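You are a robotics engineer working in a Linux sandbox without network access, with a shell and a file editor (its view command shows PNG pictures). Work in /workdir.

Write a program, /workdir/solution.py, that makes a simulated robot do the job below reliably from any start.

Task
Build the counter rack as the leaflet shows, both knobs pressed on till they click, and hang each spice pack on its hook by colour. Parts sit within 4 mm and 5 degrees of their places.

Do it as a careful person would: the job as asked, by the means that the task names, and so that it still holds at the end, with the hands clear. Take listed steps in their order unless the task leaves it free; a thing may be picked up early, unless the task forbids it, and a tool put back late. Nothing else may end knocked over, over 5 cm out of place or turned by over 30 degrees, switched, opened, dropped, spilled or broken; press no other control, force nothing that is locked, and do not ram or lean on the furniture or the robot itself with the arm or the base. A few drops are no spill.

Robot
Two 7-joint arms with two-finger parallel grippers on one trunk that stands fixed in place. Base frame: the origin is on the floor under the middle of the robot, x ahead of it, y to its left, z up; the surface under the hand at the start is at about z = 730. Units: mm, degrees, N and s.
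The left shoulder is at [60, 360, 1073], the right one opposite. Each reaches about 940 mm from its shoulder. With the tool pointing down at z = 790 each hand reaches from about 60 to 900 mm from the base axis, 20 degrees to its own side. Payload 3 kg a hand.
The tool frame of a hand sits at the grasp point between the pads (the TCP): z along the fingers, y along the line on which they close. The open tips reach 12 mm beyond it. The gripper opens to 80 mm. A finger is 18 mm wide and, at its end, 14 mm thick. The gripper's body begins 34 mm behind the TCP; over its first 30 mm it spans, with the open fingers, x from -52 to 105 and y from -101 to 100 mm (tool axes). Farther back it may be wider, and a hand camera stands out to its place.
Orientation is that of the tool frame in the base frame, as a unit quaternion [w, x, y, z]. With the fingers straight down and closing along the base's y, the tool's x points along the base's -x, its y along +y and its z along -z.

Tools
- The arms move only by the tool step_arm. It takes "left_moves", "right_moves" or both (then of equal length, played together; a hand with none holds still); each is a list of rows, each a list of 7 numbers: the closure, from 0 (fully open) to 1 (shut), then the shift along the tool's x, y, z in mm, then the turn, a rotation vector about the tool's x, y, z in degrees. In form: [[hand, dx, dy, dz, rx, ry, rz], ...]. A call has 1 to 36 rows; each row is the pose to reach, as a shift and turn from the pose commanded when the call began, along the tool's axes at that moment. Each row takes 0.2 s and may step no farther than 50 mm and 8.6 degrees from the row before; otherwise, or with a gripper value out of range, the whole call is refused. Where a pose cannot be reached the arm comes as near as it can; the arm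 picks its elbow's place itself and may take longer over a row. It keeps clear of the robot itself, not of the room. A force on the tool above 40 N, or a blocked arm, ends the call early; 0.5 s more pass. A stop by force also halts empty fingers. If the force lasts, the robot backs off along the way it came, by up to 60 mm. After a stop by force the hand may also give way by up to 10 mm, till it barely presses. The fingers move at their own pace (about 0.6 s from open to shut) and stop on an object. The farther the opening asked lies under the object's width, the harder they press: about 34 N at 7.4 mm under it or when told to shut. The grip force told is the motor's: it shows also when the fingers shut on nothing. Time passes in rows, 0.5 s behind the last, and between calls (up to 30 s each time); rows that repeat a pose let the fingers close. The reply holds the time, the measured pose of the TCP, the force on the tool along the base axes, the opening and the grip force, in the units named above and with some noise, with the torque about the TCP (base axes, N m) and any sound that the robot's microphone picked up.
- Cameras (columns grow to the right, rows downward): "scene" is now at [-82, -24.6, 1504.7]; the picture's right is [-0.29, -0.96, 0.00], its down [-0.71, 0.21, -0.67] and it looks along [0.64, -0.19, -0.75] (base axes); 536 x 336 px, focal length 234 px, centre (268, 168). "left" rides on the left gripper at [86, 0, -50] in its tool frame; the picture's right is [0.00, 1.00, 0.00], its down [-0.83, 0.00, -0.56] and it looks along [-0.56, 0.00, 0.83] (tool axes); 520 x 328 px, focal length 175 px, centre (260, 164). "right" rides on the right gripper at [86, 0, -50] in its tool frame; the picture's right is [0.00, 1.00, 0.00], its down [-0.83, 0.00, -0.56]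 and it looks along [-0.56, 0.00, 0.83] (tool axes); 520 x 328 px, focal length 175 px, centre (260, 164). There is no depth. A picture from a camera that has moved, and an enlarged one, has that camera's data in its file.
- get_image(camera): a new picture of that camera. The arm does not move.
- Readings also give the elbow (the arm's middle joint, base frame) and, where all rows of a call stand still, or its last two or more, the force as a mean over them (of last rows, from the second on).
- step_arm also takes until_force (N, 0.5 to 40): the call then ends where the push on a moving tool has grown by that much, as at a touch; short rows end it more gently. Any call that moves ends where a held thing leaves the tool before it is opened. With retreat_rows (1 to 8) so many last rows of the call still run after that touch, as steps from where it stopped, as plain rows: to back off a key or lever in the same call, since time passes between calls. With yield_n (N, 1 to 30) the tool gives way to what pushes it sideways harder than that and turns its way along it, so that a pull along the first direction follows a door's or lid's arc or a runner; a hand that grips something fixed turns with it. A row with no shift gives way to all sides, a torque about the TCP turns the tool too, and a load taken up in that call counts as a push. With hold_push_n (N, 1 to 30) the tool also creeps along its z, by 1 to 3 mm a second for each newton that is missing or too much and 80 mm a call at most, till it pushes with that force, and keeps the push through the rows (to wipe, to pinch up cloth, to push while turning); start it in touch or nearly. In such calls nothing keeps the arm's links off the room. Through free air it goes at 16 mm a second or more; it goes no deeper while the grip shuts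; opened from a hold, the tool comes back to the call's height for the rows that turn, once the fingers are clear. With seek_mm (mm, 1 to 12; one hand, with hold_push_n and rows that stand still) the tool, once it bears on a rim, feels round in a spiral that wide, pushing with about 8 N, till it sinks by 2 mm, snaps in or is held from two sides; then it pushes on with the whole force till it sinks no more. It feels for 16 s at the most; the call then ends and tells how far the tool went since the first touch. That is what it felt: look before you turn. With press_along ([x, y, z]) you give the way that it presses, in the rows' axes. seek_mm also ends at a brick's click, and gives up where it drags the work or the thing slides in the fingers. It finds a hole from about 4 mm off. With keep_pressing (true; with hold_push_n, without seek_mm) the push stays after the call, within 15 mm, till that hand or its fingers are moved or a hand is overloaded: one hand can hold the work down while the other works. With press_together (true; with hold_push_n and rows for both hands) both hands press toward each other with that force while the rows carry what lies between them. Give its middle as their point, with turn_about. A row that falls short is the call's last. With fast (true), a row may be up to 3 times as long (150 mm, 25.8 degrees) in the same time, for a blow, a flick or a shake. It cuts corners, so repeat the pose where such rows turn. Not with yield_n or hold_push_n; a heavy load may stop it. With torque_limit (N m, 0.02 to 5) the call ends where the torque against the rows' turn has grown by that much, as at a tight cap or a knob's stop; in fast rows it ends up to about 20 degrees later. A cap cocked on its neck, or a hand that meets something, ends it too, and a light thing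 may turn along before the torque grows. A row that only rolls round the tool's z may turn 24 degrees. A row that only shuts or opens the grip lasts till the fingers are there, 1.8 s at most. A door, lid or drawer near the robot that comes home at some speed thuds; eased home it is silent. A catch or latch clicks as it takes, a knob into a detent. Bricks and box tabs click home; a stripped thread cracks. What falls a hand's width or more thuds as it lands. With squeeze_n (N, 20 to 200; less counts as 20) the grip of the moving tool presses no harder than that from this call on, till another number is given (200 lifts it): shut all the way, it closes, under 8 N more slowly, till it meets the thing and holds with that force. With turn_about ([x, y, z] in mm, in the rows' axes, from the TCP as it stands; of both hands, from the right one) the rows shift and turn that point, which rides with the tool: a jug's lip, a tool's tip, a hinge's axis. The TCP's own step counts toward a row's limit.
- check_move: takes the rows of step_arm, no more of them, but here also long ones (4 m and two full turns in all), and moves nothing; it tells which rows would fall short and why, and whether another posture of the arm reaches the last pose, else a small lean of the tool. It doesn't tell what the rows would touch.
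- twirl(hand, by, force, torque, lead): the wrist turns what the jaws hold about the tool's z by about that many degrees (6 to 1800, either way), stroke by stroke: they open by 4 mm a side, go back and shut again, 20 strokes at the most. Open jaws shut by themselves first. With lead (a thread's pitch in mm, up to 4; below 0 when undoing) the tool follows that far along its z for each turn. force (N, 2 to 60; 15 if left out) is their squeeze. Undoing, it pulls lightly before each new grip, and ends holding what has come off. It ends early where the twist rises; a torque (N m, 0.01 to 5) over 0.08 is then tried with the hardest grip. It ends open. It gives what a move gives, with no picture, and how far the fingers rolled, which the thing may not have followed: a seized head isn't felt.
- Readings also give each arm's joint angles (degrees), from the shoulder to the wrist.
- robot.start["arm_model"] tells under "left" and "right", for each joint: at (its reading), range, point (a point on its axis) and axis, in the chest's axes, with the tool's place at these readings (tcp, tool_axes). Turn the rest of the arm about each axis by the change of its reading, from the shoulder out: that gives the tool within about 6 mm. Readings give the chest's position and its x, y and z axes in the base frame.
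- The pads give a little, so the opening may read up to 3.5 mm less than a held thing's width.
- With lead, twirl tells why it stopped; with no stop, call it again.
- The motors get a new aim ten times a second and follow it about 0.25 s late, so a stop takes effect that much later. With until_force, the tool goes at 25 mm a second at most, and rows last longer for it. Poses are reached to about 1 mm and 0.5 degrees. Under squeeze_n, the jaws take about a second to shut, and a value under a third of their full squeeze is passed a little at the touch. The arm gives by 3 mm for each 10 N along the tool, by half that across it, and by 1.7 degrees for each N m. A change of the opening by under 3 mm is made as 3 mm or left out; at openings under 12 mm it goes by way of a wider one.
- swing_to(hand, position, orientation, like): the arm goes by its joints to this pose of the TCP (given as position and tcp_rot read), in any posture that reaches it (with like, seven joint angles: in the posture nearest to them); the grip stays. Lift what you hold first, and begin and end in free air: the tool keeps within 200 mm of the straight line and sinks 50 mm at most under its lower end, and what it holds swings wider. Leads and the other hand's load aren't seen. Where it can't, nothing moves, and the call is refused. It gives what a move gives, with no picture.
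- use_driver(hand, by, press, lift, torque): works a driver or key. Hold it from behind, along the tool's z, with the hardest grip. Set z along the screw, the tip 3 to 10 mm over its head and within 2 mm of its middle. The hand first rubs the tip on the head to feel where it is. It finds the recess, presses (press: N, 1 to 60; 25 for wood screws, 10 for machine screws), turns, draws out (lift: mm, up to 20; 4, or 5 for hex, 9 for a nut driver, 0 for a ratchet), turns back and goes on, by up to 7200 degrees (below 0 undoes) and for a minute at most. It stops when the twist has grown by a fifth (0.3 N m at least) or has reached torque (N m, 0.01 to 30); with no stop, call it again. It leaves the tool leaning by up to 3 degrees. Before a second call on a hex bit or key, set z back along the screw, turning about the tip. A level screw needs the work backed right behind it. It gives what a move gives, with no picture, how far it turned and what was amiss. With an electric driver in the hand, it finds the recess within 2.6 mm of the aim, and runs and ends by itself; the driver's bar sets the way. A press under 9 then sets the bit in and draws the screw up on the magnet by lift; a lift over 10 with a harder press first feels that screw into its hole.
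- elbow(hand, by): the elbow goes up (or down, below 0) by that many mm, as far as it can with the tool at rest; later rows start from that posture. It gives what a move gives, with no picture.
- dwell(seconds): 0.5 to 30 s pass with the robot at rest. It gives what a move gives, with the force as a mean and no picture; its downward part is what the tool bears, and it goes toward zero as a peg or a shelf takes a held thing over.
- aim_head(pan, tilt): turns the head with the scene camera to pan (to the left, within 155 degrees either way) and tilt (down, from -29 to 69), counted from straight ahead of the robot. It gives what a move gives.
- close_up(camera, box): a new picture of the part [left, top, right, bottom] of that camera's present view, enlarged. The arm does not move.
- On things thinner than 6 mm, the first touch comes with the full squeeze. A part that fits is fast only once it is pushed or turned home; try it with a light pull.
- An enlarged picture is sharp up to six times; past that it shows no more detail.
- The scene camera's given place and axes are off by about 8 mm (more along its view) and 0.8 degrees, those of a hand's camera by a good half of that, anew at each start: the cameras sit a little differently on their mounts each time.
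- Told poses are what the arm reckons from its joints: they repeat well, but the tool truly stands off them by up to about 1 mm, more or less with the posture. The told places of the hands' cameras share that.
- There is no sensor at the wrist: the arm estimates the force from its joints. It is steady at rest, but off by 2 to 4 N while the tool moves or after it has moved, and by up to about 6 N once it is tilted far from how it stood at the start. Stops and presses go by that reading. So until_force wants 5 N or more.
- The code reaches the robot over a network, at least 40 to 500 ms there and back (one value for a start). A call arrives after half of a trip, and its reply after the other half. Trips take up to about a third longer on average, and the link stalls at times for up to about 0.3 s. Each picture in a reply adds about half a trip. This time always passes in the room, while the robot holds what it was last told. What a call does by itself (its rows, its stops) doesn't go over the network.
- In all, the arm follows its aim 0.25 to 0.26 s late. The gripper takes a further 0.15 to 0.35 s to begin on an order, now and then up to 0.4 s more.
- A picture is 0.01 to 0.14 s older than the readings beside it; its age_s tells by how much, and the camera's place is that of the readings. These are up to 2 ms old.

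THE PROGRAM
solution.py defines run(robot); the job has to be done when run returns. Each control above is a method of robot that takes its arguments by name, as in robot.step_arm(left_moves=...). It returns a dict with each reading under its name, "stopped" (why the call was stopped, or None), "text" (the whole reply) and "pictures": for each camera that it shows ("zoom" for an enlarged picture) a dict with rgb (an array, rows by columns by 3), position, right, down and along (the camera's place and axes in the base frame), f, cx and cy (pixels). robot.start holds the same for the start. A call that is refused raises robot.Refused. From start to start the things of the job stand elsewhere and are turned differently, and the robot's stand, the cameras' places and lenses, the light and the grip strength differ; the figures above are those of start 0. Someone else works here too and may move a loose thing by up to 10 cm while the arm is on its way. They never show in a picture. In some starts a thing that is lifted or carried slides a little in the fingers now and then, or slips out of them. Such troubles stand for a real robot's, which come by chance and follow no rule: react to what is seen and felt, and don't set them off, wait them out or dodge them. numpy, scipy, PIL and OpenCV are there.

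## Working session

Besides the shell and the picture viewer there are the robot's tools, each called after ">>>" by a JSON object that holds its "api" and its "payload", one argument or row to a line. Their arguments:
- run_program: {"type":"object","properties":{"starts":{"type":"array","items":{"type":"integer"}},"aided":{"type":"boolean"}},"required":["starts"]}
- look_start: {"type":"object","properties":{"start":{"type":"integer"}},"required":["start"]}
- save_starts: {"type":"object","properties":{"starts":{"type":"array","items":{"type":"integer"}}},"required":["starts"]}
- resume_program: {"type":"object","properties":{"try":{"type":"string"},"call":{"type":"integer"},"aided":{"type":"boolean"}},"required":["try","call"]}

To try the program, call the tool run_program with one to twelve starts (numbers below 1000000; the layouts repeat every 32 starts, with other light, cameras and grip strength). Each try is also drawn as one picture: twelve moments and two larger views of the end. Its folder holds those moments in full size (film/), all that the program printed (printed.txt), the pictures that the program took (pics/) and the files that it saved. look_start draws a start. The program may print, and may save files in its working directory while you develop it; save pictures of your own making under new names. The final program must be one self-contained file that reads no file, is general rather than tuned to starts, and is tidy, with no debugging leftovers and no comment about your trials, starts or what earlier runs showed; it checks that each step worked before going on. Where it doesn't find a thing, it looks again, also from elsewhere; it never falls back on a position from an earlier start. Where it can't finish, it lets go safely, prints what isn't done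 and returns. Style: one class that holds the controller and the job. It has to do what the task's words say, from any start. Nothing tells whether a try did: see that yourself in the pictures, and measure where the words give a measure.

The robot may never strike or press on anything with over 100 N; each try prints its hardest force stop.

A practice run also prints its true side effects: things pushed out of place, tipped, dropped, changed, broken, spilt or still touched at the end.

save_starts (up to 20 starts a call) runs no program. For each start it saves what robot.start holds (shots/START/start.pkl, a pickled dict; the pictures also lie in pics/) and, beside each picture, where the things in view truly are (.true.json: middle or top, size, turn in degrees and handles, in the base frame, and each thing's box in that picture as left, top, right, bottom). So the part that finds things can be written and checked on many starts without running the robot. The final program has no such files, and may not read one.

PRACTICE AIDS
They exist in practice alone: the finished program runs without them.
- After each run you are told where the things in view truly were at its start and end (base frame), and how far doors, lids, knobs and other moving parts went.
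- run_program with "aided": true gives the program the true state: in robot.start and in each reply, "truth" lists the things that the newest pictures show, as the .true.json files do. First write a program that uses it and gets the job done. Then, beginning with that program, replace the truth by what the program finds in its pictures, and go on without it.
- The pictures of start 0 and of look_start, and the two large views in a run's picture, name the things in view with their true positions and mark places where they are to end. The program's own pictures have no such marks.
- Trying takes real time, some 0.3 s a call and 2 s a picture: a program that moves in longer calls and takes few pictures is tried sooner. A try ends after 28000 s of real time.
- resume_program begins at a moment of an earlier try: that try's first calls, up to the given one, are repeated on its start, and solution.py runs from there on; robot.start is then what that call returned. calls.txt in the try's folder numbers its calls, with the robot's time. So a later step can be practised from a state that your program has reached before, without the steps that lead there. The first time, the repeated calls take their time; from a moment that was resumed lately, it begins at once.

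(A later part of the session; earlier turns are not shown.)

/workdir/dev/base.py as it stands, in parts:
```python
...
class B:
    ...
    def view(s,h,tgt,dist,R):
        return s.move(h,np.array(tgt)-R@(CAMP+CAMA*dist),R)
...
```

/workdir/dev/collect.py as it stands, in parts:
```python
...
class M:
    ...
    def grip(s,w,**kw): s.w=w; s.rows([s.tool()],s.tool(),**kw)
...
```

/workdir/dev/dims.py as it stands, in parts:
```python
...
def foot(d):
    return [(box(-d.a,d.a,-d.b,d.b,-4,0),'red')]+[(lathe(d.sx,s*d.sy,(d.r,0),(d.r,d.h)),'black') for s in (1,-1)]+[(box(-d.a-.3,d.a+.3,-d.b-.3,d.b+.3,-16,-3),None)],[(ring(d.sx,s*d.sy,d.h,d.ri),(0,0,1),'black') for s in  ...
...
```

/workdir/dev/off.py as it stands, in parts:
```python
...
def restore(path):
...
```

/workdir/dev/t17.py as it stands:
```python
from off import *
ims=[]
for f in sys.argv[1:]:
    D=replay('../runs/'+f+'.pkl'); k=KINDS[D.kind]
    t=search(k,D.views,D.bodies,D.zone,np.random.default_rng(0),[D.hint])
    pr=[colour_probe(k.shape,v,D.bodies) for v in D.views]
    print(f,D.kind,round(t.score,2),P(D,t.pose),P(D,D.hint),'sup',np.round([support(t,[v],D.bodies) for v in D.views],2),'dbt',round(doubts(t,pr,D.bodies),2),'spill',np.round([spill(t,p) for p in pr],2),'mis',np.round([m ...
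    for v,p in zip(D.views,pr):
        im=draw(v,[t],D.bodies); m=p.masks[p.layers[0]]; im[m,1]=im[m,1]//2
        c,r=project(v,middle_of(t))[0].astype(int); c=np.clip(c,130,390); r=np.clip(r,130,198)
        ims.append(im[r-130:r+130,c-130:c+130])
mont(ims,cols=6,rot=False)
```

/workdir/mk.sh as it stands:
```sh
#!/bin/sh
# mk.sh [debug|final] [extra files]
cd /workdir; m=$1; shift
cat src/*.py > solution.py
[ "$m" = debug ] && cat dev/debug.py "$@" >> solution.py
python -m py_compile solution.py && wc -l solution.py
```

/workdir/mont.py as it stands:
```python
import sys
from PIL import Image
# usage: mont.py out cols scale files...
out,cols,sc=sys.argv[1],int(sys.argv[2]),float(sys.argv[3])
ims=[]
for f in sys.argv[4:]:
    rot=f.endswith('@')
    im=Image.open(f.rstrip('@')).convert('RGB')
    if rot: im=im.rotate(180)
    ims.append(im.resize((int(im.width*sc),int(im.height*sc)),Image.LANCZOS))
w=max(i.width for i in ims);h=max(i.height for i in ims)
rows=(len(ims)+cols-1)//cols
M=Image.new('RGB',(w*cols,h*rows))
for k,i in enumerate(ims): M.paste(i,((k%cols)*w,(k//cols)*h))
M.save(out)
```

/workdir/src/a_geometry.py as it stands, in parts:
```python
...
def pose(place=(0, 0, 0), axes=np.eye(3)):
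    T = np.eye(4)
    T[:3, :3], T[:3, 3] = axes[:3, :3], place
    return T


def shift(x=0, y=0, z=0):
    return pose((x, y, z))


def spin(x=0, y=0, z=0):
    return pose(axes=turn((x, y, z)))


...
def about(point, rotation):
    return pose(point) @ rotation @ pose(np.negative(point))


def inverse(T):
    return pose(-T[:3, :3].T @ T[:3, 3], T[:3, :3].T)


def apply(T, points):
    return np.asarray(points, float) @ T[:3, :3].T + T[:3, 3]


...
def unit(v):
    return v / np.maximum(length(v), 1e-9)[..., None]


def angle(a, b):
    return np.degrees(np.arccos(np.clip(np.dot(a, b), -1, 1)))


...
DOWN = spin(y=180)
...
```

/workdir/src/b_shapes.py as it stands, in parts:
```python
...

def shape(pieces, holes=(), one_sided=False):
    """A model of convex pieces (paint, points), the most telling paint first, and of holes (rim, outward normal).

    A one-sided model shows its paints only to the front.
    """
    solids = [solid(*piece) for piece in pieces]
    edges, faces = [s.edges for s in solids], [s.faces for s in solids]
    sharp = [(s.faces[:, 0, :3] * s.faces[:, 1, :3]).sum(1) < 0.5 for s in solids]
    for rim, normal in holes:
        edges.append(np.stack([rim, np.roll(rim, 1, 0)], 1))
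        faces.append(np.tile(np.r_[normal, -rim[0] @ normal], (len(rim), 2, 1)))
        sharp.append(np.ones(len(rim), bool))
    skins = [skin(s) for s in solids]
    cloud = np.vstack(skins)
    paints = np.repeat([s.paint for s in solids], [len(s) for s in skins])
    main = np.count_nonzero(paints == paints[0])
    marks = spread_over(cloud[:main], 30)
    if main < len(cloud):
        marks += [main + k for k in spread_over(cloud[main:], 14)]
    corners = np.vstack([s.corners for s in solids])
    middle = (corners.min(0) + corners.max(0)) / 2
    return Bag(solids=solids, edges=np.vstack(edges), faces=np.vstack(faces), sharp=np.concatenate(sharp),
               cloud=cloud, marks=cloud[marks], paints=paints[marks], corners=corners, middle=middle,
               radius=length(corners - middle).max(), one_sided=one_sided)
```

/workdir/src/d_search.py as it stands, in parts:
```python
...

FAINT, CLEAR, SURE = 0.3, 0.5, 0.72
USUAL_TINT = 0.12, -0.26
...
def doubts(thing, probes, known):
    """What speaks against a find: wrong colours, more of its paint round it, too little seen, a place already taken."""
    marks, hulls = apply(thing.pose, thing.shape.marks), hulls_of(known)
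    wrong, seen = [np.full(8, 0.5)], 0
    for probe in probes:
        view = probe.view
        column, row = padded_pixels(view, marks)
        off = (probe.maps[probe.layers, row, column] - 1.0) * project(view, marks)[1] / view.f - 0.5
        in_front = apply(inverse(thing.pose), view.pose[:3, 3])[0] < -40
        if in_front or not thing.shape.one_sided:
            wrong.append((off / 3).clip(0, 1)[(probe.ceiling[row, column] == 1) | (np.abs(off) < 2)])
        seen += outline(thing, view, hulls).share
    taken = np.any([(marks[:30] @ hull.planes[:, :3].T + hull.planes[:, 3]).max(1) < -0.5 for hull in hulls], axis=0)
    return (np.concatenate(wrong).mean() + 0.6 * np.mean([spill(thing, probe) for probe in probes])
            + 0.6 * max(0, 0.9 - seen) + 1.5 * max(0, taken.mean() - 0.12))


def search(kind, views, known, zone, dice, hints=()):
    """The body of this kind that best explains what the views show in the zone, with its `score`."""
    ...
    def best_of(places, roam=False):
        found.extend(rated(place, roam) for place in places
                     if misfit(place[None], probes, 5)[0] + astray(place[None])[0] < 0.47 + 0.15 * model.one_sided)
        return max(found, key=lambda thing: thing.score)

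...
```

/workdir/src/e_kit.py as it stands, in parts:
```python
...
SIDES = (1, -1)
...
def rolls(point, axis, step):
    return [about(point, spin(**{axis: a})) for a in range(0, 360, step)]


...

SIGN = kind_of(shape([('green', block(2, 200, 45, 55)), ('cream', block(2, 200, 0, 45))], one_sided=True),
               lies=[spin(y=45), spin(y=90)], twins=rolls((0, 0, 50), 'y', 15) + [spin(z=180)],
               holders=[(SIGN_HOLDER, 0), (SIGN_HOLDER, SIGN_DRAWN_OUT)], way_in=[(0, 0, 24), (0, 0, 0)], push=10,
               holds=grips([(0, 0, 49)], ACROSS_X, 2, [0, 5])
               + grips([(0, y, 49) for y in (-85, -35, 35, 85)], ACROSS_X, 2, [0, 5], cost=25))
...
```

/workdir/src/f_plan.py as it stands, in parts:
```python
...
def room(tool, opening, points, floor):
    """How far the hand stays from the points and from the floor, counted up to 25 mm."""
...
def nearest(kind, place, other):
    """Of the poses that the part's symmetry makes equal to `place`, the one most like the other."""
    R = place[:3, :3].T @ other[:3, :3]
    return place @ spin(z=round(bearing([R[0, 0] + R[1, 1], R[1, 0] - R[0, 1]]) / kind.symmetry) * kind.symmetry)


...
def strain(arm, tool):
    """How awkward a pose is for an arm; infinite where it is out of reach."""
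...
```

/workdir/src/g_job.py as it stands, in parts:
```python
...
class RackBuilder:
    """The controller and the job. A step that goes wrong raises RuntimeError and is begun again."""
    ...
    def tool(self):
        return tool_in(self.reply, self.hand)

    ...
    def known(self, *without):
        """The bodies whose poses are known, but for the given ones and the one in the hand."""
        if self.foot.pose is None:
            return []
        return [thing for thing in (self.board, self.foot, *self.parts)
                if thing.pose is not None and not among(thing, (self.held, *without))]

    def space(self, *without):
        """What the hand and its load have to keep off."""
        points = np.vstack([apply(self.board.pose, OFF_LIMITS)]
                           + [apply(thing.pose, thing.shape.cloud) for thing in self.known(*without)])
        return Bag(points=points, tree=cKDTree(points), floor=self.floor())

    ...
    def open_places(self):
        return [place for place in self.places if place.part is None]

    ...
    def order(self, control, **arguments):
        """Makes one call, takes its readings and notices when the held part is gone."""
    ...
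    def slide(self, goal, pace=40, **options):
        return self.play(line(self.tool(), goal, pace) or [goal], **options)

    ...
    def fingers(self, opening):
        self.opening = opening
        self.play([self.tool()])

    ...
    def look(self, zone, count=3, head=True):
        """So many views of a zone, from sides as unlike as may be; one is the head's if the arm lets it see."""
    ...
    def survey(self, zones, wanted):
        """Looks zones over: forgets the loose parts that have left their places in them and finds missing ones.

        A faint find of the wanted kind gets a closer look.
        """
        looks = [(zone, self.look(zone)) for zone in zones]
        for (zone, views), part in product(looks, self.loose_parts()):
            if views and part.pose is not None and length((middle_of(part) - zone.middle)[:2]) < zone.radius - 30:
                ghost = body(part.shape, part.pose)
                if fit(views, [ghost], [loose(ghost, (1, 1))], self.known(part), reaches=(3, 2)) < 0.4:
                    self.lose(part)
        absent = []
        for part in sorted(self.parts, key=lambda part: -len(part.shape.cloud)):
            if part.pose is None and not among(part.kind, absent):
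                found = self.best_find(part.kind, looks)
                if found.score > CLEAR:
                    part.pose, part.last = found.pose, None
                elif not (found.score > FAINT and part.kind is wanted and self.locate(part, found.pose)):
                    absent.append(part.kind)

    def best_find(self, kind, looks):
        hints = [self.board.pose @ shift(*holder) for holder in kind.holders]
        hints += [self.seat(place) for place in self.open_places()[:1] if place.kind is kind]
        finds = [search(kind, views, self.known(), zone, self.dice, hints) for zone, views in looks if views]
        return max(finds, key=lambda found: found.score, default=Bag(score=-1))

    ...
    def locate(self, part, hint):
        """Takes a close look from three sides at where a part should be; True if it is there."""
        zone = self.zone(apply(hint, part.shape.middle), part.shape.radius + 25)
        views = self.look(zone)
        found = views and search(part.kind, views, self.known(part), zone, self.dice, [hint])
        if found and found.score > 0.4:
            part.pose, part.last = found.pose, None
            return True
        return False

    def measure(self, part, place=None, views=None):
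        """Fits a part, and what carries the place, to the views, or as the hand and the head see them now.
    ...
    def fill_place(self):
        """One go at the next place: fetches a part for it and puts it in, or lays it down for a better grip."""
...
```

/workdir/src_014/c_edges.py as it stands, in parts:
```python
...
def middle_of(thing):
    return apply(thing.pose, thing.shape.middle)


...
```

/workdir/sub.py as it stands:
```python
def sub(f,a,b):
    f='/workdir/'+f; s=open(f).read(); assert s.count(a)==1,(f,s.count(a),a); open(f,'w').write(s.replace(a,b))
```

```bash
cd /workdir && for r in runs/016_start{0,7,8,15} runs/014_start*; do grep -H -E "locate d[0-9]+ sign" -B1 $r/log.txt | cut -c1-140; done
```

```text
runs/016_start0/log.txt- 153 c48   search sign 0.61 [107.  0.3 -1.1][-179.9  -0.1  -0. ]
runs/016_start0/log.txt: 153 c48 locate d004 sign
--
runs/016_start0/log.txt-1130 c556   search sign 0.44 [ 106.6 -159.  -0.3][-179.7  0.3  -0.1]
runs/016_start0/log.txt:1130 c556 locate d105 sign
--
runs/016_start0/log.txt-1147 c567   search sign 0.51 [ 106. -159.  -0.3][0.2 0.6 0.2]
runs/016_start0/log.txt:1147 c567 locate d106 sign
--
runs/016_start0/log.txt-1156 c572   search sign 0.56 [ 106.9 -158.8  -0.5][ 0.2 0. -0. ]
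runs/016_start0/log.txt:1156 c572 locate d108 sign
runs/016_start7/log.txt- 174 c56     travel [141.9 -62.5 285.9] y113 l[-7. -3.] [0.7 0.3] [ -32.    8.   36.  118.  -16.   54. -100.] [   4.
runs/016_start7/log.txt: 180 c57 locate d005 sign
--
runs/016_start7/log.txt- 290 c83   search sign 0.66 [106.3 -0.3 -0.2][-0.1 0.8 -0. ]
runs/016_start7/log.txt: 290 c83 locate d011 sign
--
runs/016_start7/log.txt-1124 c515   search sign 0.56 [ 106.3 -158.2  -0.9][-0.  0.5 0.2]
runs/016_start7/log.txt:1124 c515 locate d090 sign
runs/016_start8/log.txt- 150 c48   search sign 0.60 [106.9  0.1 -1.1][-0.1 0.9 0.1]
runs/016_start8/log.txt: 150 c48 locate d004 sign
runs/016_start15/log.txt- 335 c114   search sign 0.60 [107.7 -0.7 -2.3][-0.2 0.7 -0.1]
runs/016_start15/log.txt: 335 c114 locate d017 sign
runs/014_start0/log.txt-1214 c449   search sign 0.52 [106.9 -0.7 -1.1][-0.1 1.1 0.3]
runs/014_start0/log.txt:1214 c449 locate d078 sign
--
runs/014_start0/log.txt-1231 c455   search sign 0.54 [107.8  0.  -0.5][-0.1 0.  0. ]
runs/014_start0/log.txt:1232 c455 locate d079 sign
--
runs/014_start0/log.txt-1253 c461   search sign 0.46 [107.3 -0.3 -1. ][-0.1 0.8 -0.2]
runs/014_start0/log.txt:1253 c461 locate d080 sign
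--
runs/014_start0/log.txt-1271 c467   search sign 0.53 [107.  0.2 -1.3][-0.1 1.1 0.1]
runs/014_start0/log.txt:1271 c467 locate d081 sign
--
runs/014_start0/log.txt-1290 c473   search sign 0.43 [107.4 -0.2 -1.4][-0.2 0.3 0.3]
runs/014_start0/log.txt:1290 c473 locate d082 sign
--
runs/014_start0/log.txt-1316 c484   search sign 0.47 [106.9  0.  -0.8][-0.  0.4 -0.1]
runs/014_start0/log.txt:1316 c484 locate d084 sign
--
runs/014_start0/log.txt-1334 c490   search sign 0.49 [107.4 -0.2 -1.2][-0.3 0.4 0.3]
runs/014_start0/log.txt:1335 c490 locate d085 sign
--
runs/014_start0/log.txt-1354 c496   search sign 0.50 [106.9  0.3 -1.4][-0.1 1.4 0.2]
runs/014_start0/log.txt:1354 c496 locate d086 sign
--
runs/014_start0/log.txt-1373 c502   search sign 0.54 [106.8  0.4 -1.4][-0.  1.2 -0. ]
runs/014_start0/log.txt:1373 c502 locate d087 sign
--
runs/014_start0/log.txt-1389 c508   search sign 0.50 [107.3 -0.1 -1.3][-0.2 1.1 0.3]
runs/014_start0/log.txt:1389 c508 locate d088 sign
runs/014_start3/log.txt-1296 c424   search sign 0.59 [123.3 20.8  8. ][  1.9  79.4 -177.8]
runs/014_start3/log.txt:1296 c424 locate d075 sign
--
runs/014_start3/log.txt-1308 c430   search sign 0.28 [92.9 43.2 38.8][  4.8  45.5 -173.6]
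runs/014_start3/log.txt:1308 c430 locate d076 sign
--
runs/014_start3/log.txt-1335 c441   search sign 0.42 [120.6 -0.2  2.5][ -0.1 -15.9  0.1]
runs/014_start3/log.txt:1335 c441 locate d077 sign
--
runs/014_start3/log.txt-1457 c483   search sign 0.34 [-112.8  39.9  94.1][ 1.9 -35.3 163.2]
runs/014_start3/log.txt:1469 c488 locate d086 sign
--
runs/014_start3/log.txt-1495 c498   search sign 0.25 [ 85.3 -22.2 -3.5][-0. 21.8 0.3]
runs/014_start3/log.txt:1495 c498 locate d089 sign
--
runs/014_start3/log.txt-1523 c509   search sign 0.40 [102.6 46.5 -3.2][-179.6  64.1  0.6]
runs/014_start3/log.txt:1523 c509 locate d090 sign
--
runs/014_start3/log.txt-1553 c519 survey d093 [-45.   0.  20.] missing []
runs/014_start3/log.txt:1566 c524 locate d094 sign
--
runs/014_start3/log.txt-1593 c535   search sign 0.48 [107.1 -1.1  0.5][-0.1 -0.4 -0.1]
runs/014_start3/log.txt:1593 c535 locate d095 sign
--
runs/014_start3/log.txt-1603 c540   search sign 0.48 [107.4 -1.1  0.3][-0.1 -0.3 -0.2]
runs/014_start3/log.txt:1603 c540 locate d097 sign
--
runs/014_start3/log.txt-1622 c546   search sign 0.47 [106.5 -0.6  0. ][-0.1 0.5 -0.3]
runs/014_start3/log.txt:1622 c546 locate d098 sign
--
runs/014_start3/log.txt-1640 c552   search sign 0.49 [106.6 -0.5  0.7][-0.1 0.5 0.1]
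runs/014_start3/log.txt:1640 c552 locate d099 sign
--
runs/014_start3/log.txt-1657 c558   search sign 0.50 [107.  -0.5 -0.3][-0.3 0.  0.1]
runs/014_start3/log.txt:1657 c558 locate d100 sign
--
runs/014_start3/log.txt-1673 c564   search sign 0.50 [106.6 -0.2  0.4][-0.2 0.8 0.3]
runs/014_start3/log.txt:1673 c564 locate d101 sign
--
runs/014_start3/log.txt-1690 c570   search sign 0.69 [107.  -1.  0.2][-0.2 0.7 -0.2]
runs/014_start3/log.txt:1690 c570 locate d102 sign
runs/014_start7/log.txt-1828 c595   search sign 0.53 [106.9  0.3 -0.6][-0.1 0.3 0.3]
runs/014_start7/log.txt:1828 c595 locate d106 sign
--
runs/014_start7/log.txt-1843 c601   search sign 0.55 [106.5  0.4 -0.8][-0.  1. -0.2]
runs/014_start7/log.txt:1843 c601 locate d107 sign
--
runs/014_start7/log.txt-1858 c607   search sign 0.56 [106.5  0.3 -1.6][-0.3 0.8 0.3]
runs/014_start7/log.txt:1858 c607 locate d108 sign
```

```bash
cd /workdir && python mont.py /tmp/a.png 1 1 runs/016_start0/d004_locate.jpg runs/016_start7/d005_locate.jpg runs/016_start8/d004_locate.jpg runs/016_start15/d017_locate.jpg
```

```text
(no output)
```

View /tmp/a.png

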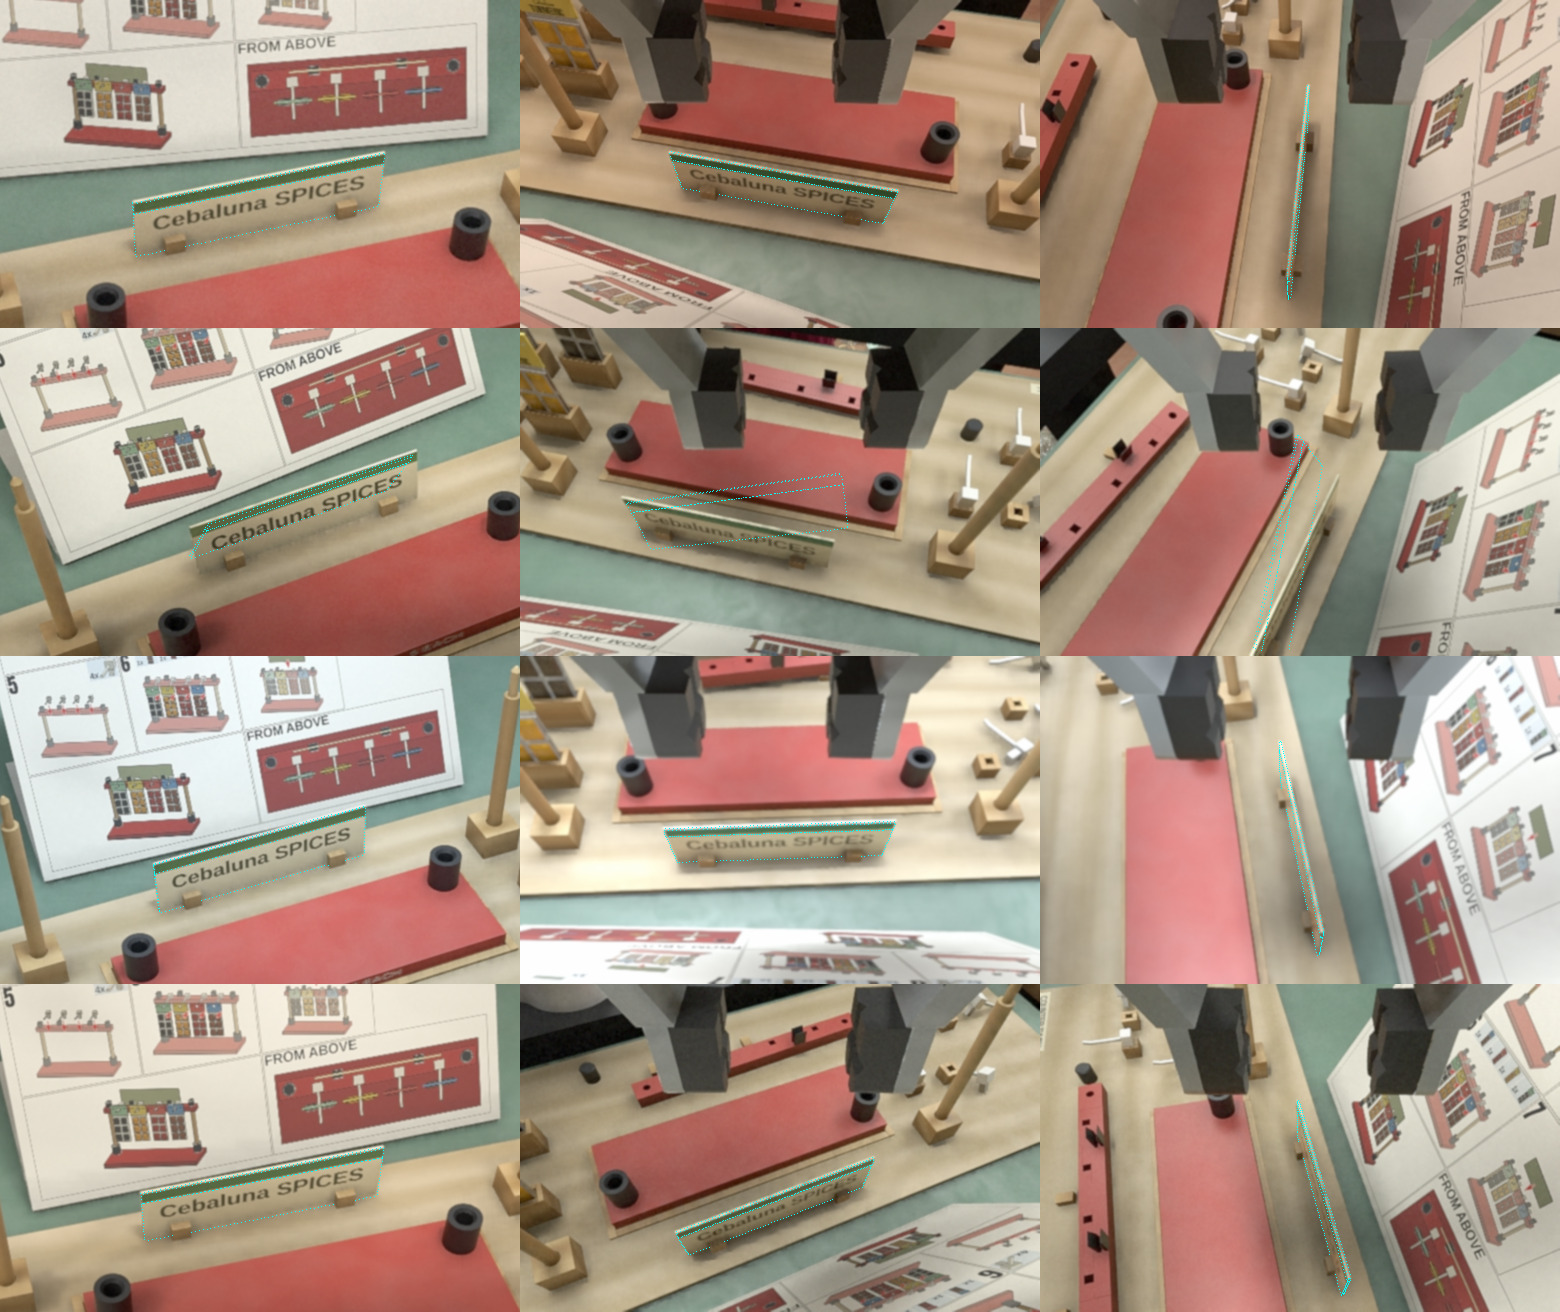

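```bash
cd /workdir && sed -n 75,226p src/f_plan.py
```

```text
    """Poses that the part's symmetry makes equal to `place`; a round part's first has its y level."""
    if kind.symmetry == 1:
        place = place @ spin(z=bearing(place[2, :2]))
    return np.array([place @ spin(z=a) for a in range(0, 360, max(kind.symmetry, 15))])


def standoff(kind, grip):
    """How far the open hand has to draw back to be clear of the part."""
    points = apply(inverse(grip), kind.shape.cloud)
    return 24 - points[np.abs(points[:, 0]) < 14, 2].min(initial=0)


def strain(arm, tool):
    """How awkward a pose is for an arm; infinite where it is out of reach."""
    joints = posture(arm, tool)
    if joints is None:
        return np.inf
    margins = np.minimum(joints - arm.low, arm.high - joints)
    return ((19 - margins).clip(0).sum() * 2 + max(0, 60 - joints[3]) + max(0, abs(joints[4]) - 45) / 2
            + 0.04 * (164 - margins[6]))


def access(arm, kind, tool, grip, space, spares):
    """The cost of coming to and leaving this tool pose with open fingers, and the best opening for it."""
    best = np.inf, None
    for k, spare in enumerate(spares):
        opening = min(grip.width + spare, 80)
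        clear = room(tool, opening, space.points, space.floor)
        if clear > 0.3 and 40 / (1 + clear) + 5 * k < best[0]:
            best = 40 / (1 + clear) + 5 * k, opening
    if best[1] is None or room(tool, grip.width, space.points, space.floor) < 0:
        return np.inf, None
    back = tool @ shift(z=-standoff(kind, grip.tool))
    way = [shift(z=rise) @ back for rise in np.arange(0, max(40, space.floor + 230 - back[2, 3]), 35)]
    clear = min(room(step, best[1], space.points, -np.inf) for step in [tool, tool @ shift(z=-12), *way])
    if clear < 0.3:
        return np.inf, None
    return best[0] + 80 / (1 + clear) + max(strain(arm, tool), strain(arm, shift(z=50) @ back)), best[1]


def cheapest(options, surcharge, margin):
    """The option that costs about the least with its surcharge, which is slow to work out."""
    best = Bag(cost=np.inf)
    for option in sorted(options, key=lambda option: option.cost):
        if option.cost + margin > best.cost:
            break
        option = Bag(**vars(option))
        option.cost += surcharge(option)
        if option.cost < best.cost:
            best = option
    return best


def best_end(arm, kind, grip, choices, space, spares=(10, 6)):
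    """The best of the tool poses at which to take or to leave a part, with the fingers' opening for it."""
    def surcharge(choice):
        cost, choice.opening = access(arm, kind, choice.tool, grip, space, spares)
        return cost

    return cheapest(choices, surcharge, 11)


def takings(kind, places, grip):
    """Tool poses that come at a part from above. A tool rolled nearer to level rights the part as it closes."""
    choices = []
    for tool in places @ grip.tool:
        if tool[2, 2] < -0.55 and abs(tool[2, 1]) < (0.1 if kind.symmetry == 1 else 0.72):
            roll = 90 - angle(tool[:3, 1], UP)
            for eased in np.unique(np.minimum([0, 12, 24], abs(roll)) // 4 * 4):
                level = tool @ about((0, 0, 6), spin(x=np.sign(roll) * eased))
                choices.append(Bag(tool=level, cost=1.2 * eased + tilt(level) ** 2 / 70))
    return choices if choices and room(grip.tool, grip.width + 4, kind.shape.cloud, -np.inf) > 1 else []


def seatings(part, seat, mounts):
    """Gives the function that lists the tool poses at which a grip has the part in its seat.

    They are the better the less the tool leans, and where the head and the hand see the seat from unlike sides.
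    """
    kind, head = part.kind, mounts['scene'][:3, 3]
    places, mouth = equals(kind, nearest(kind, seat, part.pose)), apply(seat, kind.bearing * UP)
    palm = screen([box(*corners.T) for corners in hand_boxes(20)[6:]], None).shape

    def endings(hand, grip):
        lean, choices = tilt(seat @ grip.tool), []
        for k, tool in enumerate(places @ grip.tool if grip.firm and lean < 95 else []):
            alike = unit(head - mouth) @ unit((tool @ mounts[hand])[:3, 3] - mouth)
            unseen = hidden(mouth + ring(6, 0), head, hulls_of([body(palm, tool)])).mean()
            turned_round = k > 0 and kind.symmetry == 180
            choices.append(Bag(tool=tool, cost=lean ** 2 / 35 + 45 * alike ** 4 + 45 * unseen + 60 * turned_round))
        return choices

    return endings


def restings(kind, space, board, arms, main):
    """Gives the function that lists tool poses for laying a part down: upright, in the open, in the main arm's reach."""
    spots = apply(board, box((-175, -145, -115), range(-160, 400, 40), [0]))
    openness = space.tree.query(spots + 15 * UP)[0].clip(0, 80) + space.tree.query(spots + 170 * UP)[0] / 2

    def endings(hand, grip):
        reach = [np.abs(length((spots - arms[each].points[0])[:, :2]) - 510).clip(130) for each in (hand, main)]
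        costs = (sum(reach) / 2 - openness) / 3
        choices = []
        for (cost, lean), yaw in product(leans(kind, grip, space.floor), range(0, 360, 45)):
            tool = spin(z=yaw) @ lean
            marks = apply(tool @ inverse(grip.tool), kind.shape.marks)
            moves = (spots - (marks.min(0) + marks.max(0)) / 2) * [1, 1, 0]
            marks = marks + moves[:, None]
            fits = apply(inverse(board), marks)[..., 0].min(1) > -212
            fits &= space.tree.query(marks, distance_upper_bound=15)[0].min(1) > 14
            choices += [Bag(tool=pose(moves[k]) @ tool, cost=cost + costs[k] - costs.min())
                        for k in np.argsort(costs + 999 * ~fits)[:3] if fits[k]]
        return choices

    return endings


def leans(kind, grip, floor):
    """The best leans and heights of the tool for setting a part down: the more upright and the less dropped the better."""
    low, high = hand_boxes(min(80, grip.width + 10)).transpose(1, 0, 2)
    options = []
    for pitch, roll in product(range(-52, 53, 4), (-40, -20, -10, 0, 10, 20, 40)):
        tool = DOWN @ spin(x=roll) @ spin(y=pitch)
        place = tool @ inverse(grip.tool)
        touching = floor - lowest(kind.shape, place)
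        clear = floor - (np.minimum(low * tool[2, :3], high * tool[2, :3]).sum(1) - np.repeat([1.5, 4], [6, 7])).min()
        cost = 2 * angle(place[:3, 2], UP) + 3 * max(0, clear - touching) + tilt(tool) ** 2 / 90
        options.append((cost, shift(z=max(touching, clear)) @ tool))
    return sorted(options, key=lambda option: option[0])[:4:3]


def handling(part, arms, main, space, endings):
    """The best hand and grip for a part, with the tool poses at which to take it and to give it up."""
    kind, options = part.kind, []
    places = equals(kind, part.pose) if kind.symmetry == 1 else part.pose[None]
    for grip in kind.grips:
        takes = takings(kind, places, grip)
        options += [Bag(part=part, hand=hand, grip=grip, takes=takes,
                        cost=grip.cost + min(take.cost for take in takes) + 90 * (hand != main)) for hand in arms if takes]

    def surcharge(option):
        arm = arms[option.hand]
        option.take = best_end(arm, kind, option.grip, option.takes, space, spares=(18, 10, 6))
        if option.take.cost == np.inf:
            return np.inf
        option.give = best_end(arm, kind, option.grip, endings(option.hand, option.grip), space)
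        return option.take.cost - min(take.cost for take in option.takes) + option.give.cost

    return cheapest(options, surcharge, 24)
```

```bash
cd /workdir && python - <<'EOF'
from sub import sub
sub('src/d_search.py', """        in_front = apply(inverse(thing.pose), view.pose[:3, 3])[0] < -40
        if in_front or not thing.shape.one_sided:
            wrong.append((off / 3).clip(0, 1)[(probe.ceiling[row, column] == 1) | (np.abs(off) < 2)])
""", """        telling = not thing.shape.printed or abs(unit(apply(inverse(thing.pose), view.pose[:3, 3]))[0]) > 0.45
        wrong.append((off / 3).clip(0, 1)[(probe.ceiling[row, column] == 1) & telling | (np.abs(off) < 2)])
""")
sub('src/d_search.py', "model.one_sided", "model.printed")
sub('src/b_shapes.py', "holes=(), one_sided=False", "holes=(), printed=False")
sub('src/b_shapes.py', "A one-sided model shows its paints only to the front.", "A printed model's paints fade where its faces are seen at a glancing angle.")
sub('src/b_shapes.py', "one_sided=one_sided", "printed=printed")
sub('src/e_kit.py', """one_sided=True),
               lies=[spin(y=45), spin(y=90)], twins=rolls((0, 0, 50), 'y', 15) + [spin(z=180)],""", """printed=True),
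               symmetry=180, lies=[spin(y=45), spin(y=90)], twins=rolls((0, 0, 50), 'y', 15),""")
EOF
cd dev && python t17.py 016_start0/d004 016_start7/d005 016_start8/d004 016_start15/d017 016_start0/d105 016_start0/d106 016_start7/d090 020_start7/d001 014_start3/d075 014_start3/d077 014_start0/d082 2>&1 | cut -c1-190
```

```text
016_start0/d004 sign 0.76 [105.3   0.2  -0.8][-0.   2.4  0.1] [107.   -1.3  -0.3][-0.1 -1.  -0.1] sup [0.71 0.92 0.86] dbt 0.08 spill [0. 0. 0.] mis [0.25 0.13 0.61]
016_start7/d005 sign 0.35 [68.2 48.7 20.1][-179.7  -17.1    2.6] [96.2 44.3 19.6][-177.4   15.5    2.6] sup [0.26 0.08 0.61] dbt 0.24 spill [0.07 0.   0.  ] mis [0.38 0.47 0.45]
016_start8/d004 sign 0.79 [106.9   0.1  -1.1][-0.1  0.9  0.1] [108.1  -0.8  -1. ][-0.2 -0.7 -0.1] sup [0.92 0.77 0.89] dbt 0.07 spill [0. 0. 0.] mis [0.24 0.17 0.66]
016_start15/d017 sign 0.82 [107.7  -0.7  -2.3][-0.2  0.6 -0.1] [99.6  7.3 32.5][-179.7   22.3   -0.8] sup [0.79 0.93 0.92] dbt 0.06 spill [0. 0. 0.] mis [0.25 0.24 0.7 ]
016_start0/d105 sign 0.7 [ 106.6 -159.1   -0.3][-179.7    0.3   -0.1] [ 106.9 -158.6   -1. ][180.   -0.4  -0.1] sup [0.76 0.82 0.83] dbt 0.13 spill [0.   0.01 0.  ] mis [0.41 0.7  0.28]
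016_start0/d106 sign 0.75 [ 106.  -159.    -0.3][0.2 0.6 0.2] [ 107.2 -158.7   -0.9][-0.3  0.4  0.7] sup [0.8  0.81 0.93] dbt 0.11 spill [0. 0. 0.] mis [0.48 0.67 0.18]
016_start7/d090 sign 0.81 [ 106.3 -158.3   -0.9][-0.   0.5  0.2] [ 107.  -158.5   -0.5][0.1 0.2 0.1] sup [0.77 0.9  0.94] dbt 0.1 spill [0. 0. 0.] mis [0.45 0.62 0.21]
020_start7/d001 sign 0.77 [ 106.2 -158.3   -1.1][ 0.2  0.6 -0.1] [ 107.  -158.5   -0.5][0.1 0.2 0.1] sup [0.74 0.82 0.94] dbt 0.09 spill [0. 0. 0.] mis [0.45 0.64 0.2 ]
014_start3/d075 sign 0.7 [121.4  -0.7   2.3][  0.8 -16.9  -0.9] [108.6   0.1   0.8][-0.4 -1.4 -0.1] sup [0.51 0.87 0.81] dbt 0.15 spill [0. 0. 0.] mis [0.47 0.72 0.31]
014_start3/d077 sign 0.68 [120.6  -0.2   2.5][ -0.1 -15.9   0.1] [106.5  -0.5   0.5][-0.2  1.5  0.2] sup [0.43 0.85 0.85] dbt 0.15 spill [0. 0. 0.] mis [0.47 0.33 0.71]
014_start0/d082 sign 0.7 [107.5  -0.2  -1.4][-0.2  0.3  0.4] [107.    0.2  -1.3][-0.1  1.1  0.1] sup [0.67 0.9  0.75] dbt 0.11 spill [0.01 0.   0.  ] mis [0.51 0.71 0.1 ]
```

```bash
cd /workdir && python - <<'EOF'
from sub import sub
sub('src/g_job.py', """    def best_find(self, kind, looks):
        hints = [self.board.pose @ shift(*holder) for holder in kind.holders]
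        hints += [self.seat(place) for place in self.open_places()[:1] if place.kind is kind]
        finds = [search(kind, views, self.known(), zone, self.dice, hints) for zone, views in looks if views]
""", """    def best_find(self, part, looks, *hints):
        \"\"\"Searches the views of zones for a part; the hints, its holders and its open seat are tried first.\"\"\"
        kind = part.kind
        hints = [*hints, *(self.board.pose @ shift(*holder) for holder in kind.holders),
                 *(self.seat(place) for place in self.open_places()[:1] if place.kind is kind)]
        finds = [search(kind, views, self.known(part), zone, self.dice, hints) for zone, views in looks if views]
""")
sub('src/g_job.py', "found = self.best_find(part.kind, looks)", "found = self.best_find(part, looks)")
sub('src/g_job.py', """        views = self.look(zone)
        found = views and search(part.kind, views, self.known(part), zone, self.dice, [hint])
        if found and found.score > 0.4:
            part.pose, part.last = found.pose, None
            return True
        return False
""", """        found = self.best_find(part, [(zone, self.look(zone))], hint)
        if found.score > LIKELY:
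            part.pose, part.last = found.pose, None
        return found.score > LIKELY
""")
sub('src/d_search.py', "FAINT, CLEAR, SURE = 0.3, 0.5, 0.72", "FAINT, LIKELY, CLEAR, SURE = 0.3, 0.4, 0.5, 0.72")
EOF
cat > dev/x_lean.py <<'EOF'
RESUME = '/workdir/runs/016_start7/state_510.pkl'
def _build(s):
    def T(tag):
        s.order('dwell', seconds=2)
        t = s.robot.get_image(camera='right')['truth']
        t = sorted(t, key=lambda x: (x['name'][-4:], -x.get('centre', [0, 0])[1]))
        _, base = s.measure(part, place)
        print(tag, *[f"{x['name'][-4:][0]} {x['centre'][0]-498:.0f} t{x.get('tilt')};" for x in t if x['name'][-4:] in ('sign', 'rail')], f"{part.pose[0,3]-base[0,3]:.1f} {57.3*part.pose[0,2]:.1f}", end=' | ')
    s.fill_place()
    place = s.places[-1]; part = place.part; grip = inverse(nearest(SIGN, part.pose, s.foot.pose)) @ part.pose @ s.grip.tool;  T('placed')
    seat = s.seat(place)
    home = pose(apply(s.foot.pose, (34, 0, 180)), seat)
    for dx, lean in ((0, 0), (-1, 0), (-2, 0), (-3, 0), (1, -2), (0, -2), (-1, -2), (-2, -2), (-3, -2), (1, -8), (0, 8), (2, 0), (4, 0)):
        s.opening = 22
        at = pose(middle_of(part) * (1, 0, 0) + home[:3, 3] * (0, 1, 1), home) @ grip
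        s.slide(shift(z=20) @ at); s.slide(at, 5); s.fingers(0)
        goal = shift(x=dx) @ about(home[:3, 3], spin(y=lean)) @ home @ grip
        s.slide(shift(z=1.5) @ goal, 1); s.slide(shift(z=1.5) @ goal, 1); s.slide(shift(z=-3) @ goal, 1, until_force=6); s.fingers(12); s.slide(shift(z=22) @ s.tool(), 12)
        T(f'{dx} {lean}')
RackBuilder.build = _build
EOF
./mk.sh debug dev/x_lean.py
```

```text
1882 solution.py
```

>>> {"api": "resume_program", "payload": {
  "try": "016_start7",
  "call": 510,
  "aided": true
}}

```text
start 7: the program ran to its end; ended at 1005 s after 185 calls; force stops 0; side effects: none; picture: runs/021_start7/film.png
truly, at the start (base frame, mm): rack post middle [570.0, -65.0, 833.0], turned -90.0 degrees; rack post middle [570.0, -495.0, 833.0], turned -90.0 degrees; hook rail middle [376.0, -287.0, 761.0], turned 85.0 degrees; display hook middle [481.0, -55.0, 756.0], turned -90.0 degrees; pepper pack middle [410.0, -520.0, 802.0], turned -90.0 degrees; display hook middle [396.0, 0.0, 756.0], turned -90.0 degrees; turmeric pack middle [500.0, -520.0, 802.0], turned -90.0 degrees; display hook middle [507.0, 31.0, 745.0], turned 111.0 degrees; chilli pack middle [410.0, -608.0, 802.0], turned -90.0 degrees; display hook middle [432.0, 74.0, 745.0], turned -88.0 degrees; cinnamon pack middle [500.0, -608.0, 802.0], turned -90.0 degrees; card sign middle [605.0, -280.0, 767.0], turned -90.0 degrees; rack foot middle [498.0, -280.0, 763.0], turned -90.0 degrees; counter rack work board middle [455.0, -280.0, 753.0], turned -90.0 degrees; counter rack leaflet middle [784.0, -285.0, 863.0], turned -85.0 degrees; kitchen scale tare button middle [614.0, 345.0, 779.0], slid to -0.0 (shut 0.0, open 2.0)
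truly, at the end (base frame, mm): rack post middle [523.0, -140.0, 838.0], turned 34.0 degrees; rack post middle [523.0, -420.0, 838.0], turned 34.0 degrees; hook rail middle [521.0, -280.0, 921.0], turned -90.0 degrees; display hook middle [491.0, -184.0, 918.0], turned -90.0 degrees; pepper pack middle [485.0, -184.0, 870.0], turned -89.0 degrees; display hook middle [491.0, -248.0, 918.0], turned -90.0 degrees; turmeric pack middle [484.0, -249.0, 870.0], turned -89.0 degrees; display hook middle [491.0, -312.0, 918.0], turned -90.0 degrees; chilli pack middle [484.0, -312.0, 870.0], turned -90.0 degrees; display hook middle [491.0, -376.0, 918.0], turned -90.0 degrees; cinnamon pack middle [485.0, -376.0, 870.0], turned -90.0 degrees; card sign middle [528.0, -282.0, 948.0], turned -90.0 degrees; post knob middle [521.0, -140.0, 930.0], turned 58.0 degrees; post knob middle [521.0, -420.0, 930.0], turned 98.0 degrees; rack foot middle [497.0, -280.0, 763.0], turned -90.0 degrees; counter rack work board middle [455.0, -280.0, 753.0], turned -90.0 degrees
truly, parts that move: kitchen scale tare button slides from 0 (shut) to 2 (open) mm: -0 at the start, -0 to -0 on the way, -0 at the end
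placed r 25 t2; s 31 t4; 12.0 -3.3 | 0 0 r 25 t2; s 31 t3; 11.0 -2.2 | -1 0 r 25 t2; s 31 t4; 10.2 -1.9 | -2 0 r 25 t2; s 31 t3; 10.6 -2.2 | -3 0 r 24 t2; s 31 t2; 9.9 -1.6 | 1 -2 r 24 t3; s 30 t5; 10.0 -1.9 | 0 -2 r 24 t3; s 30 t4; 10.9 -3.1 | -1 -2 r 24 t3; s 30 t6; 10.4 -2.6 | -2 -2 r 24 t3; s 30 t3; 8.4 -2.7 | -3 -2 r 23 t2; s 30 t2; 8.6 -1.9 | 1 -8 r 24 t3; s 29 t7; 8.7 -5.5 | 0 8 r 25 t2; s 34 t3; 11.5 -2.2 | 2 0 r 23 t3; s 29 t4; 9.6 -2.3 | 4 0 r 23 t3; s 30 t4; 8.2 -1.7 | 522s cpu 10
```

```bash
cd /workdir && ls runs/016_start7 | grep -v -E "^d[0-9]|state" ; grep -n "pack', kind" src_014/*.py; grep -h "offset.*pack" runs/016_start{0,8}/log.txt | cut -c1-100; cat > dev/t18.py <<'EOF'
from off import *
s=restore('../runs/016_start7/state_535.pkl'); arm=s.arms['right']; sp=s.space(s.places[3].part,s.places[4].part)
for lean in (0,10,20):
    out=[]
    for x,y in ((448,-230),(448,-380),(698,-230),(698,-380)):
        for side in SIDES:
            tool=pose((x+21.5,y+140*side,932))@spin(y=-lean)@DOWN@shift(9,0,-12)
            out.append((round(min(999,strain(arm,shift(x=-14)@tool))), round(min(999,strain(arm,shift(x=-14,z=60)@tool)))))
    print(lean,out,[round(room(pose(apply(s.foot.pose,(21.5,140*side,192)))@spin(y=-lean)@DOWN@shift(9,0,-12),0,sp.points,sp.floor),1) for side in SIDES], tool[:3,2])
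EOF
cd dev; python t18.py
```

```text
calls.txt
film
film.png
log.txt
pics
printed.txt
solution.py
src_014/e_kit.py:114:    packs = [place(f'{colour} pack', kind, (-28, 0, 7.2), hook, rail)
 806 c373   offset green pack 1.05 [-4.2  0.5 -0.8  0.4  1.2  1.2]
 817 c380   offset green pack 0.92 [-3.6  0.5 -1.   0.4  0.8  0.9]
 908 c434   offset green pack 0.28 [ 0.  -0.7 -2.2 -0.2 -0.8 -0.3]
 951 c456   offset green pack 0.32 [ 0.8 -0.1 -1.3 -0.5 -1.5  0.1]
1007 c486   offset yellow pack 0.83 [ 3.3  0.2 -0.6  0.1 -0.9  0.4]
1022 c494   offset yellow pack 0.91 [ 3.6  0.4  0.   0.3 -0.7  0.2]
1069 c523   offset red pack 0.48 [-1.8  0.6 -1.   0.1  1.1  0.5]
1120 c551   offset blue pack 0.49 [-1.9 -0.2 -1.1 -0.1  1.2  1.1]
1224 c603   offset green pack 0.66 [-0.4 -1.5 -0.8 -2.1  0.1 -2.6]
1224 c603   offset yellow pack 0.89 [ 3.5 -0.3 -0.5 -0.2 -1.1  0.1]
1225 c603   offset red pack 0.47 [-0.9 -1.4  0.2 -1.4  1.7  0.8]
1225 c603   offset blue pack 0.35 [-1.1 -0.8  0.6 -0.1  1.5  0.1]
1019 c444   offset green pack 0.58 [ 2.3 -0.1  0.9 -0.8 -0.7  0.5]
1067 c469   offset yellow pack 0.87 [ 3.5 -0.1 -0.8 -0.3 -1.   0.4]
1079 c476   offset yellow pack 1.06 [ 4.2 -0.2 -0.3 -0.6 -1.4 -0.3]
1102 c486   offset green pack 0.56 [ 2.1 -0.4 -1.  -0.7 -0.5 -0.3]
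0 [(3, 3), (6, 2), (2, 2), (1, 1), (3, 3), (2, 2), (2, 2), (1, 1)] [np.float64(2.8), np.float64(2.8)] [ 0.  0. -1.]
10 [(4, 4), (20, 13), (14, 8), (7, 1), (3, 3), (2, 2), (2, 2), (1, 1)] [np.float64(2.5), np.float64(3.6)] [ 0.17  0.   -0.98]
20 [(4, 4), (999, 999), (26, 21), (16, 12), (3, 3), (2, 2), (3, 2), (1, 1)] [np.float64(1.2), np.float64(2.3)] [ 0.34  0.   -0.94]
```

```bash
cd /workdir && grep -n -E "pack', kind|way_in=\[\(-" runs/016_start7/solution.py; grep -n -A12 "def offset" runs/016_start7/solution.py | tail -5
```

```text
775:                 way_in=[(-35, 0, 6.4), (-27, 0, 6.2), (-18, 0, 3.9), (1, 0, 3), (1, 0, -0.8)], push=0, bearing=116.3,
798:    packs = [place(f'{colour} pack', kind, (-27, 0, 7.2), hook, rail)
1426-        part.pose = self.seat(place) @ inverse(self.seat(place, base)) @ part.pose
1427-        error = inverse(nearest(part.kind, self.seat(place), part.pose) @ middle) @ part.pose @ middle
1428-        sag = 0.4 if part.kind.bearing else 1
1429-        return max(length(error[:3, 3] * [1, 1, sag]) / 4, length(turn_of(error)) / 5)
1430-
```

```bash
cd /workdir && sed -n '/===== green pack/,/===== sign/p' runs/016_start7/log.txt | grep -E "measure|offset|thread" | cut -c1-170; sed -n '/===== review/,$p' runs/016_start7/log.txt | cut -c1-170
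```

```text
 930 c413   measure d070 0.77 [] 2 free [-0.1  0.4  0.1  0.4 -0.3  0.4] base 
 949 c420   measure d071 0.82 [82, 82, 62] 2 hand [-0.9  0.6  0.5  0.  -0.3 -0.1] base [ 0.1  0.1 -1.1 -0.6 -0.7  0.2]
 957 c424   measure d072 0.81 [80, 81, 59] 2 hand [ 0.   0.1 -0.1  0.1 -0.   0. ] base [ 0.2  0.1 -1.  -0.2 -0.6  0.5]
 962 c425   thread True [-0.7  0.1  0.4] [-0.4, -0.6, -0.2]
 967 c429   measure d073 0.69 [] 2 free [ 0.5 -0.2 -0.6  0.1 -1.2  0.5] base [-2.2  0.4 -0.1 -0.5 -0.5 -1.6]
 967 c429   offset green pack 0.84 [-3.1  0.9 -2.1  0.2  1.1  0.1]
 978 c436   measure d074 0.71 [] 4 free [-2.4  0.3 -0.2 -0.3  0.  -0.7] base [-2.5 -0.1 -0.4  0.1 -0.2 -1.3]
 978 c436   offset green pack 0.84 [-3.2  0.6 -1.8  0.6  1.1 -0.5]
 992 c444   measure d076 0.78 [] 2 free [-0.1  0.6  0.   0.2  0.3  0.3] base 
1007 c451   measure d077 0.79 [79, 66, 67] 2 hand [-0.6  0.7  0.1  0.  -0.8  0. ] base [-1.2  1.3 -0.5 -0.2 -0.5  0.2]
1013 c455   measure d078 0.78 [78, 78, 65] 2 hand [-0.1  0.1  0.2  0.  -0.   0. ] base [-1.2  1.3 -0.3 -0.2 -0.4  0.5]
1017 c456   thread True [-0.1 -0.2  0.1] [0.0, -0.5, -1.2]
1022 c460   measure d079 0.80 [] 2 free [-0.6  0.7 -0.7  0.2 -0.7  0.6] base [-3.   2.  -0.3 -0.6 -0.8 -1.6]
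1022 c460   offset yellow pack 0.59 [ 2.2 -0.5 -1.4 -0.  -0.8  0.7]
1034 c468   measure d081 0.82 [] 2 free [-3.   0.4  0.3  1.3  2.7  0.3] base 
1049 c475   measure d082 0.78 [78, 77, 61] 2 hand [-0.9  0.8 -0.8  0.2 -0.  -0.1] base [-2.3  0.9 -0.5  0.2 -1.3 -0.1]
1056 c479   measure d083 0.80 [80, 80, 64] 2 hand [ 0.1 -0.3  0.6 -0.3 -0.  -0.4] base [-2.5  0.9 -0.4  0.4 -1.2 -0. ]
1062 c482   thread True [-0.5 -0.2  0.5] [0.3, 0.0, -1.0]
1067 c486   measure d084 0.78 [] 2 free [-0.3  1.1 -0.6  0.2 -0.9  1.1] base [-3.9  2.3 -0.6 -0.4 -1.5 -3.1]
1067 c486   offset red pack 0.47 [ 1.8 -0.5 -0.7  0.3 -1.   0.9]
1081 c494   measure d086 0.82 [] 2 free [-0.7 -0.9  0.   0.9  0.9  0.5] base 
1097 c502   measure d087 0.74 [74, 65, 58] 2 hand [-1.8  0.8 -1.   0.1  0.8 -0. ] base [-3.9  0.3 -1.2 -0.3 -1.8  0.2]
1102 c505   measure d088 0.81 [80, 81, 66] 2 hand [-0.8 -0.1  0.9 -0.   0.2 -0.1] base [-3.9  0.6 -1.   0.4 -1.8  0.2]
1108 c506   thread True [ 0.7 -0.1  0.2] [-1.0, -0.4, -0.9]
1114 c510   measure d089 0.82 [] 2 free [ 0.   0.1 -0.8 -0.  -1.   0.3] base [-4.9  1.7 -0.8 -0.6 -2.1 -2.3]
1114 c510   offset blue pack 0.75 [-2.8  0.9 -1.5 -0.1  1.   0.3]
1168 c535 ===== review
1188 c543   measure d095 0.75 [] 4 free [-2.4  1.2 -0.3  1.  -1.3 -8.9] base [-2.7  0.6  1.   0.2 -0.2 -0.1]
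1188 c543   offset left knob 0.55 [-0.6 -1.  -1.9 -1.5  0.7 -0.1]
1188 c543   measure d096 0.96 [] 4 free [-3.5  0.1  0.  -0.   0.9  1.8] base [-3.3  0.1  0.7  0.2 -0.4  0.1]
1188 c543   offset right knob 0.36 [-0.  -0.2 -1.4  0.6  0.7  0.2]
1188 c543   measure d097 0.63 [] 4 free [-6.4 -1.1  0.6 -0.1 -1.   0.2] base [-4.4 -1.  -1.2  0.2 -1.7 -0.8]
1188 c543   offset green pack 0.44 [-1.2  0.7  0.1  0.7  2.  -0.4]
1188 c543   measure d098 0.68 [] 4 free [-3.  -0.6 -2.2 -0.  -0.6  0.6] base [-4.7  0.3  0.3 -0.5 -0.2 -1.3]
1188 c543   offset yellow pack 1.10 [ 3.9 -1.4 -3.8 -0.  -1.4  1.3]
1188 c543   measure d099 0.75 [] 4 free [-4.6  0.6 -0.  -0.5 -0.3 -1.2] base [-4.7  0.1 -0.8 -0.  -3.8 -0.8]
1188 c543   offset red pack 0.47 [ 1.9 -0.1  0.1 -0.3 -1.2 -0.3]
1189 c543   measure d100 0.76 [] 4 free [-5.5  0.9 -0.6  0.2  0.3 -0.3] base [-5.1  0.  -1.  -0.4 -2.3 -0.1]
1189 c543   offset blue pack 0.62 [-2.4  0.1 -1.2 -0.3  0.7  0. ]
1189 c543   measure d101 0.90 [] 4 free [-4.5  0.1  1.7 -0.1 -3.  -0.1] base [-4.1 -0.1  0.8 -0.1 -0.2  0. ]
1189 c543   offset sign 0.83 [-1.7  0.1 -1.2 -0.1 -4.2 -0.2]
```

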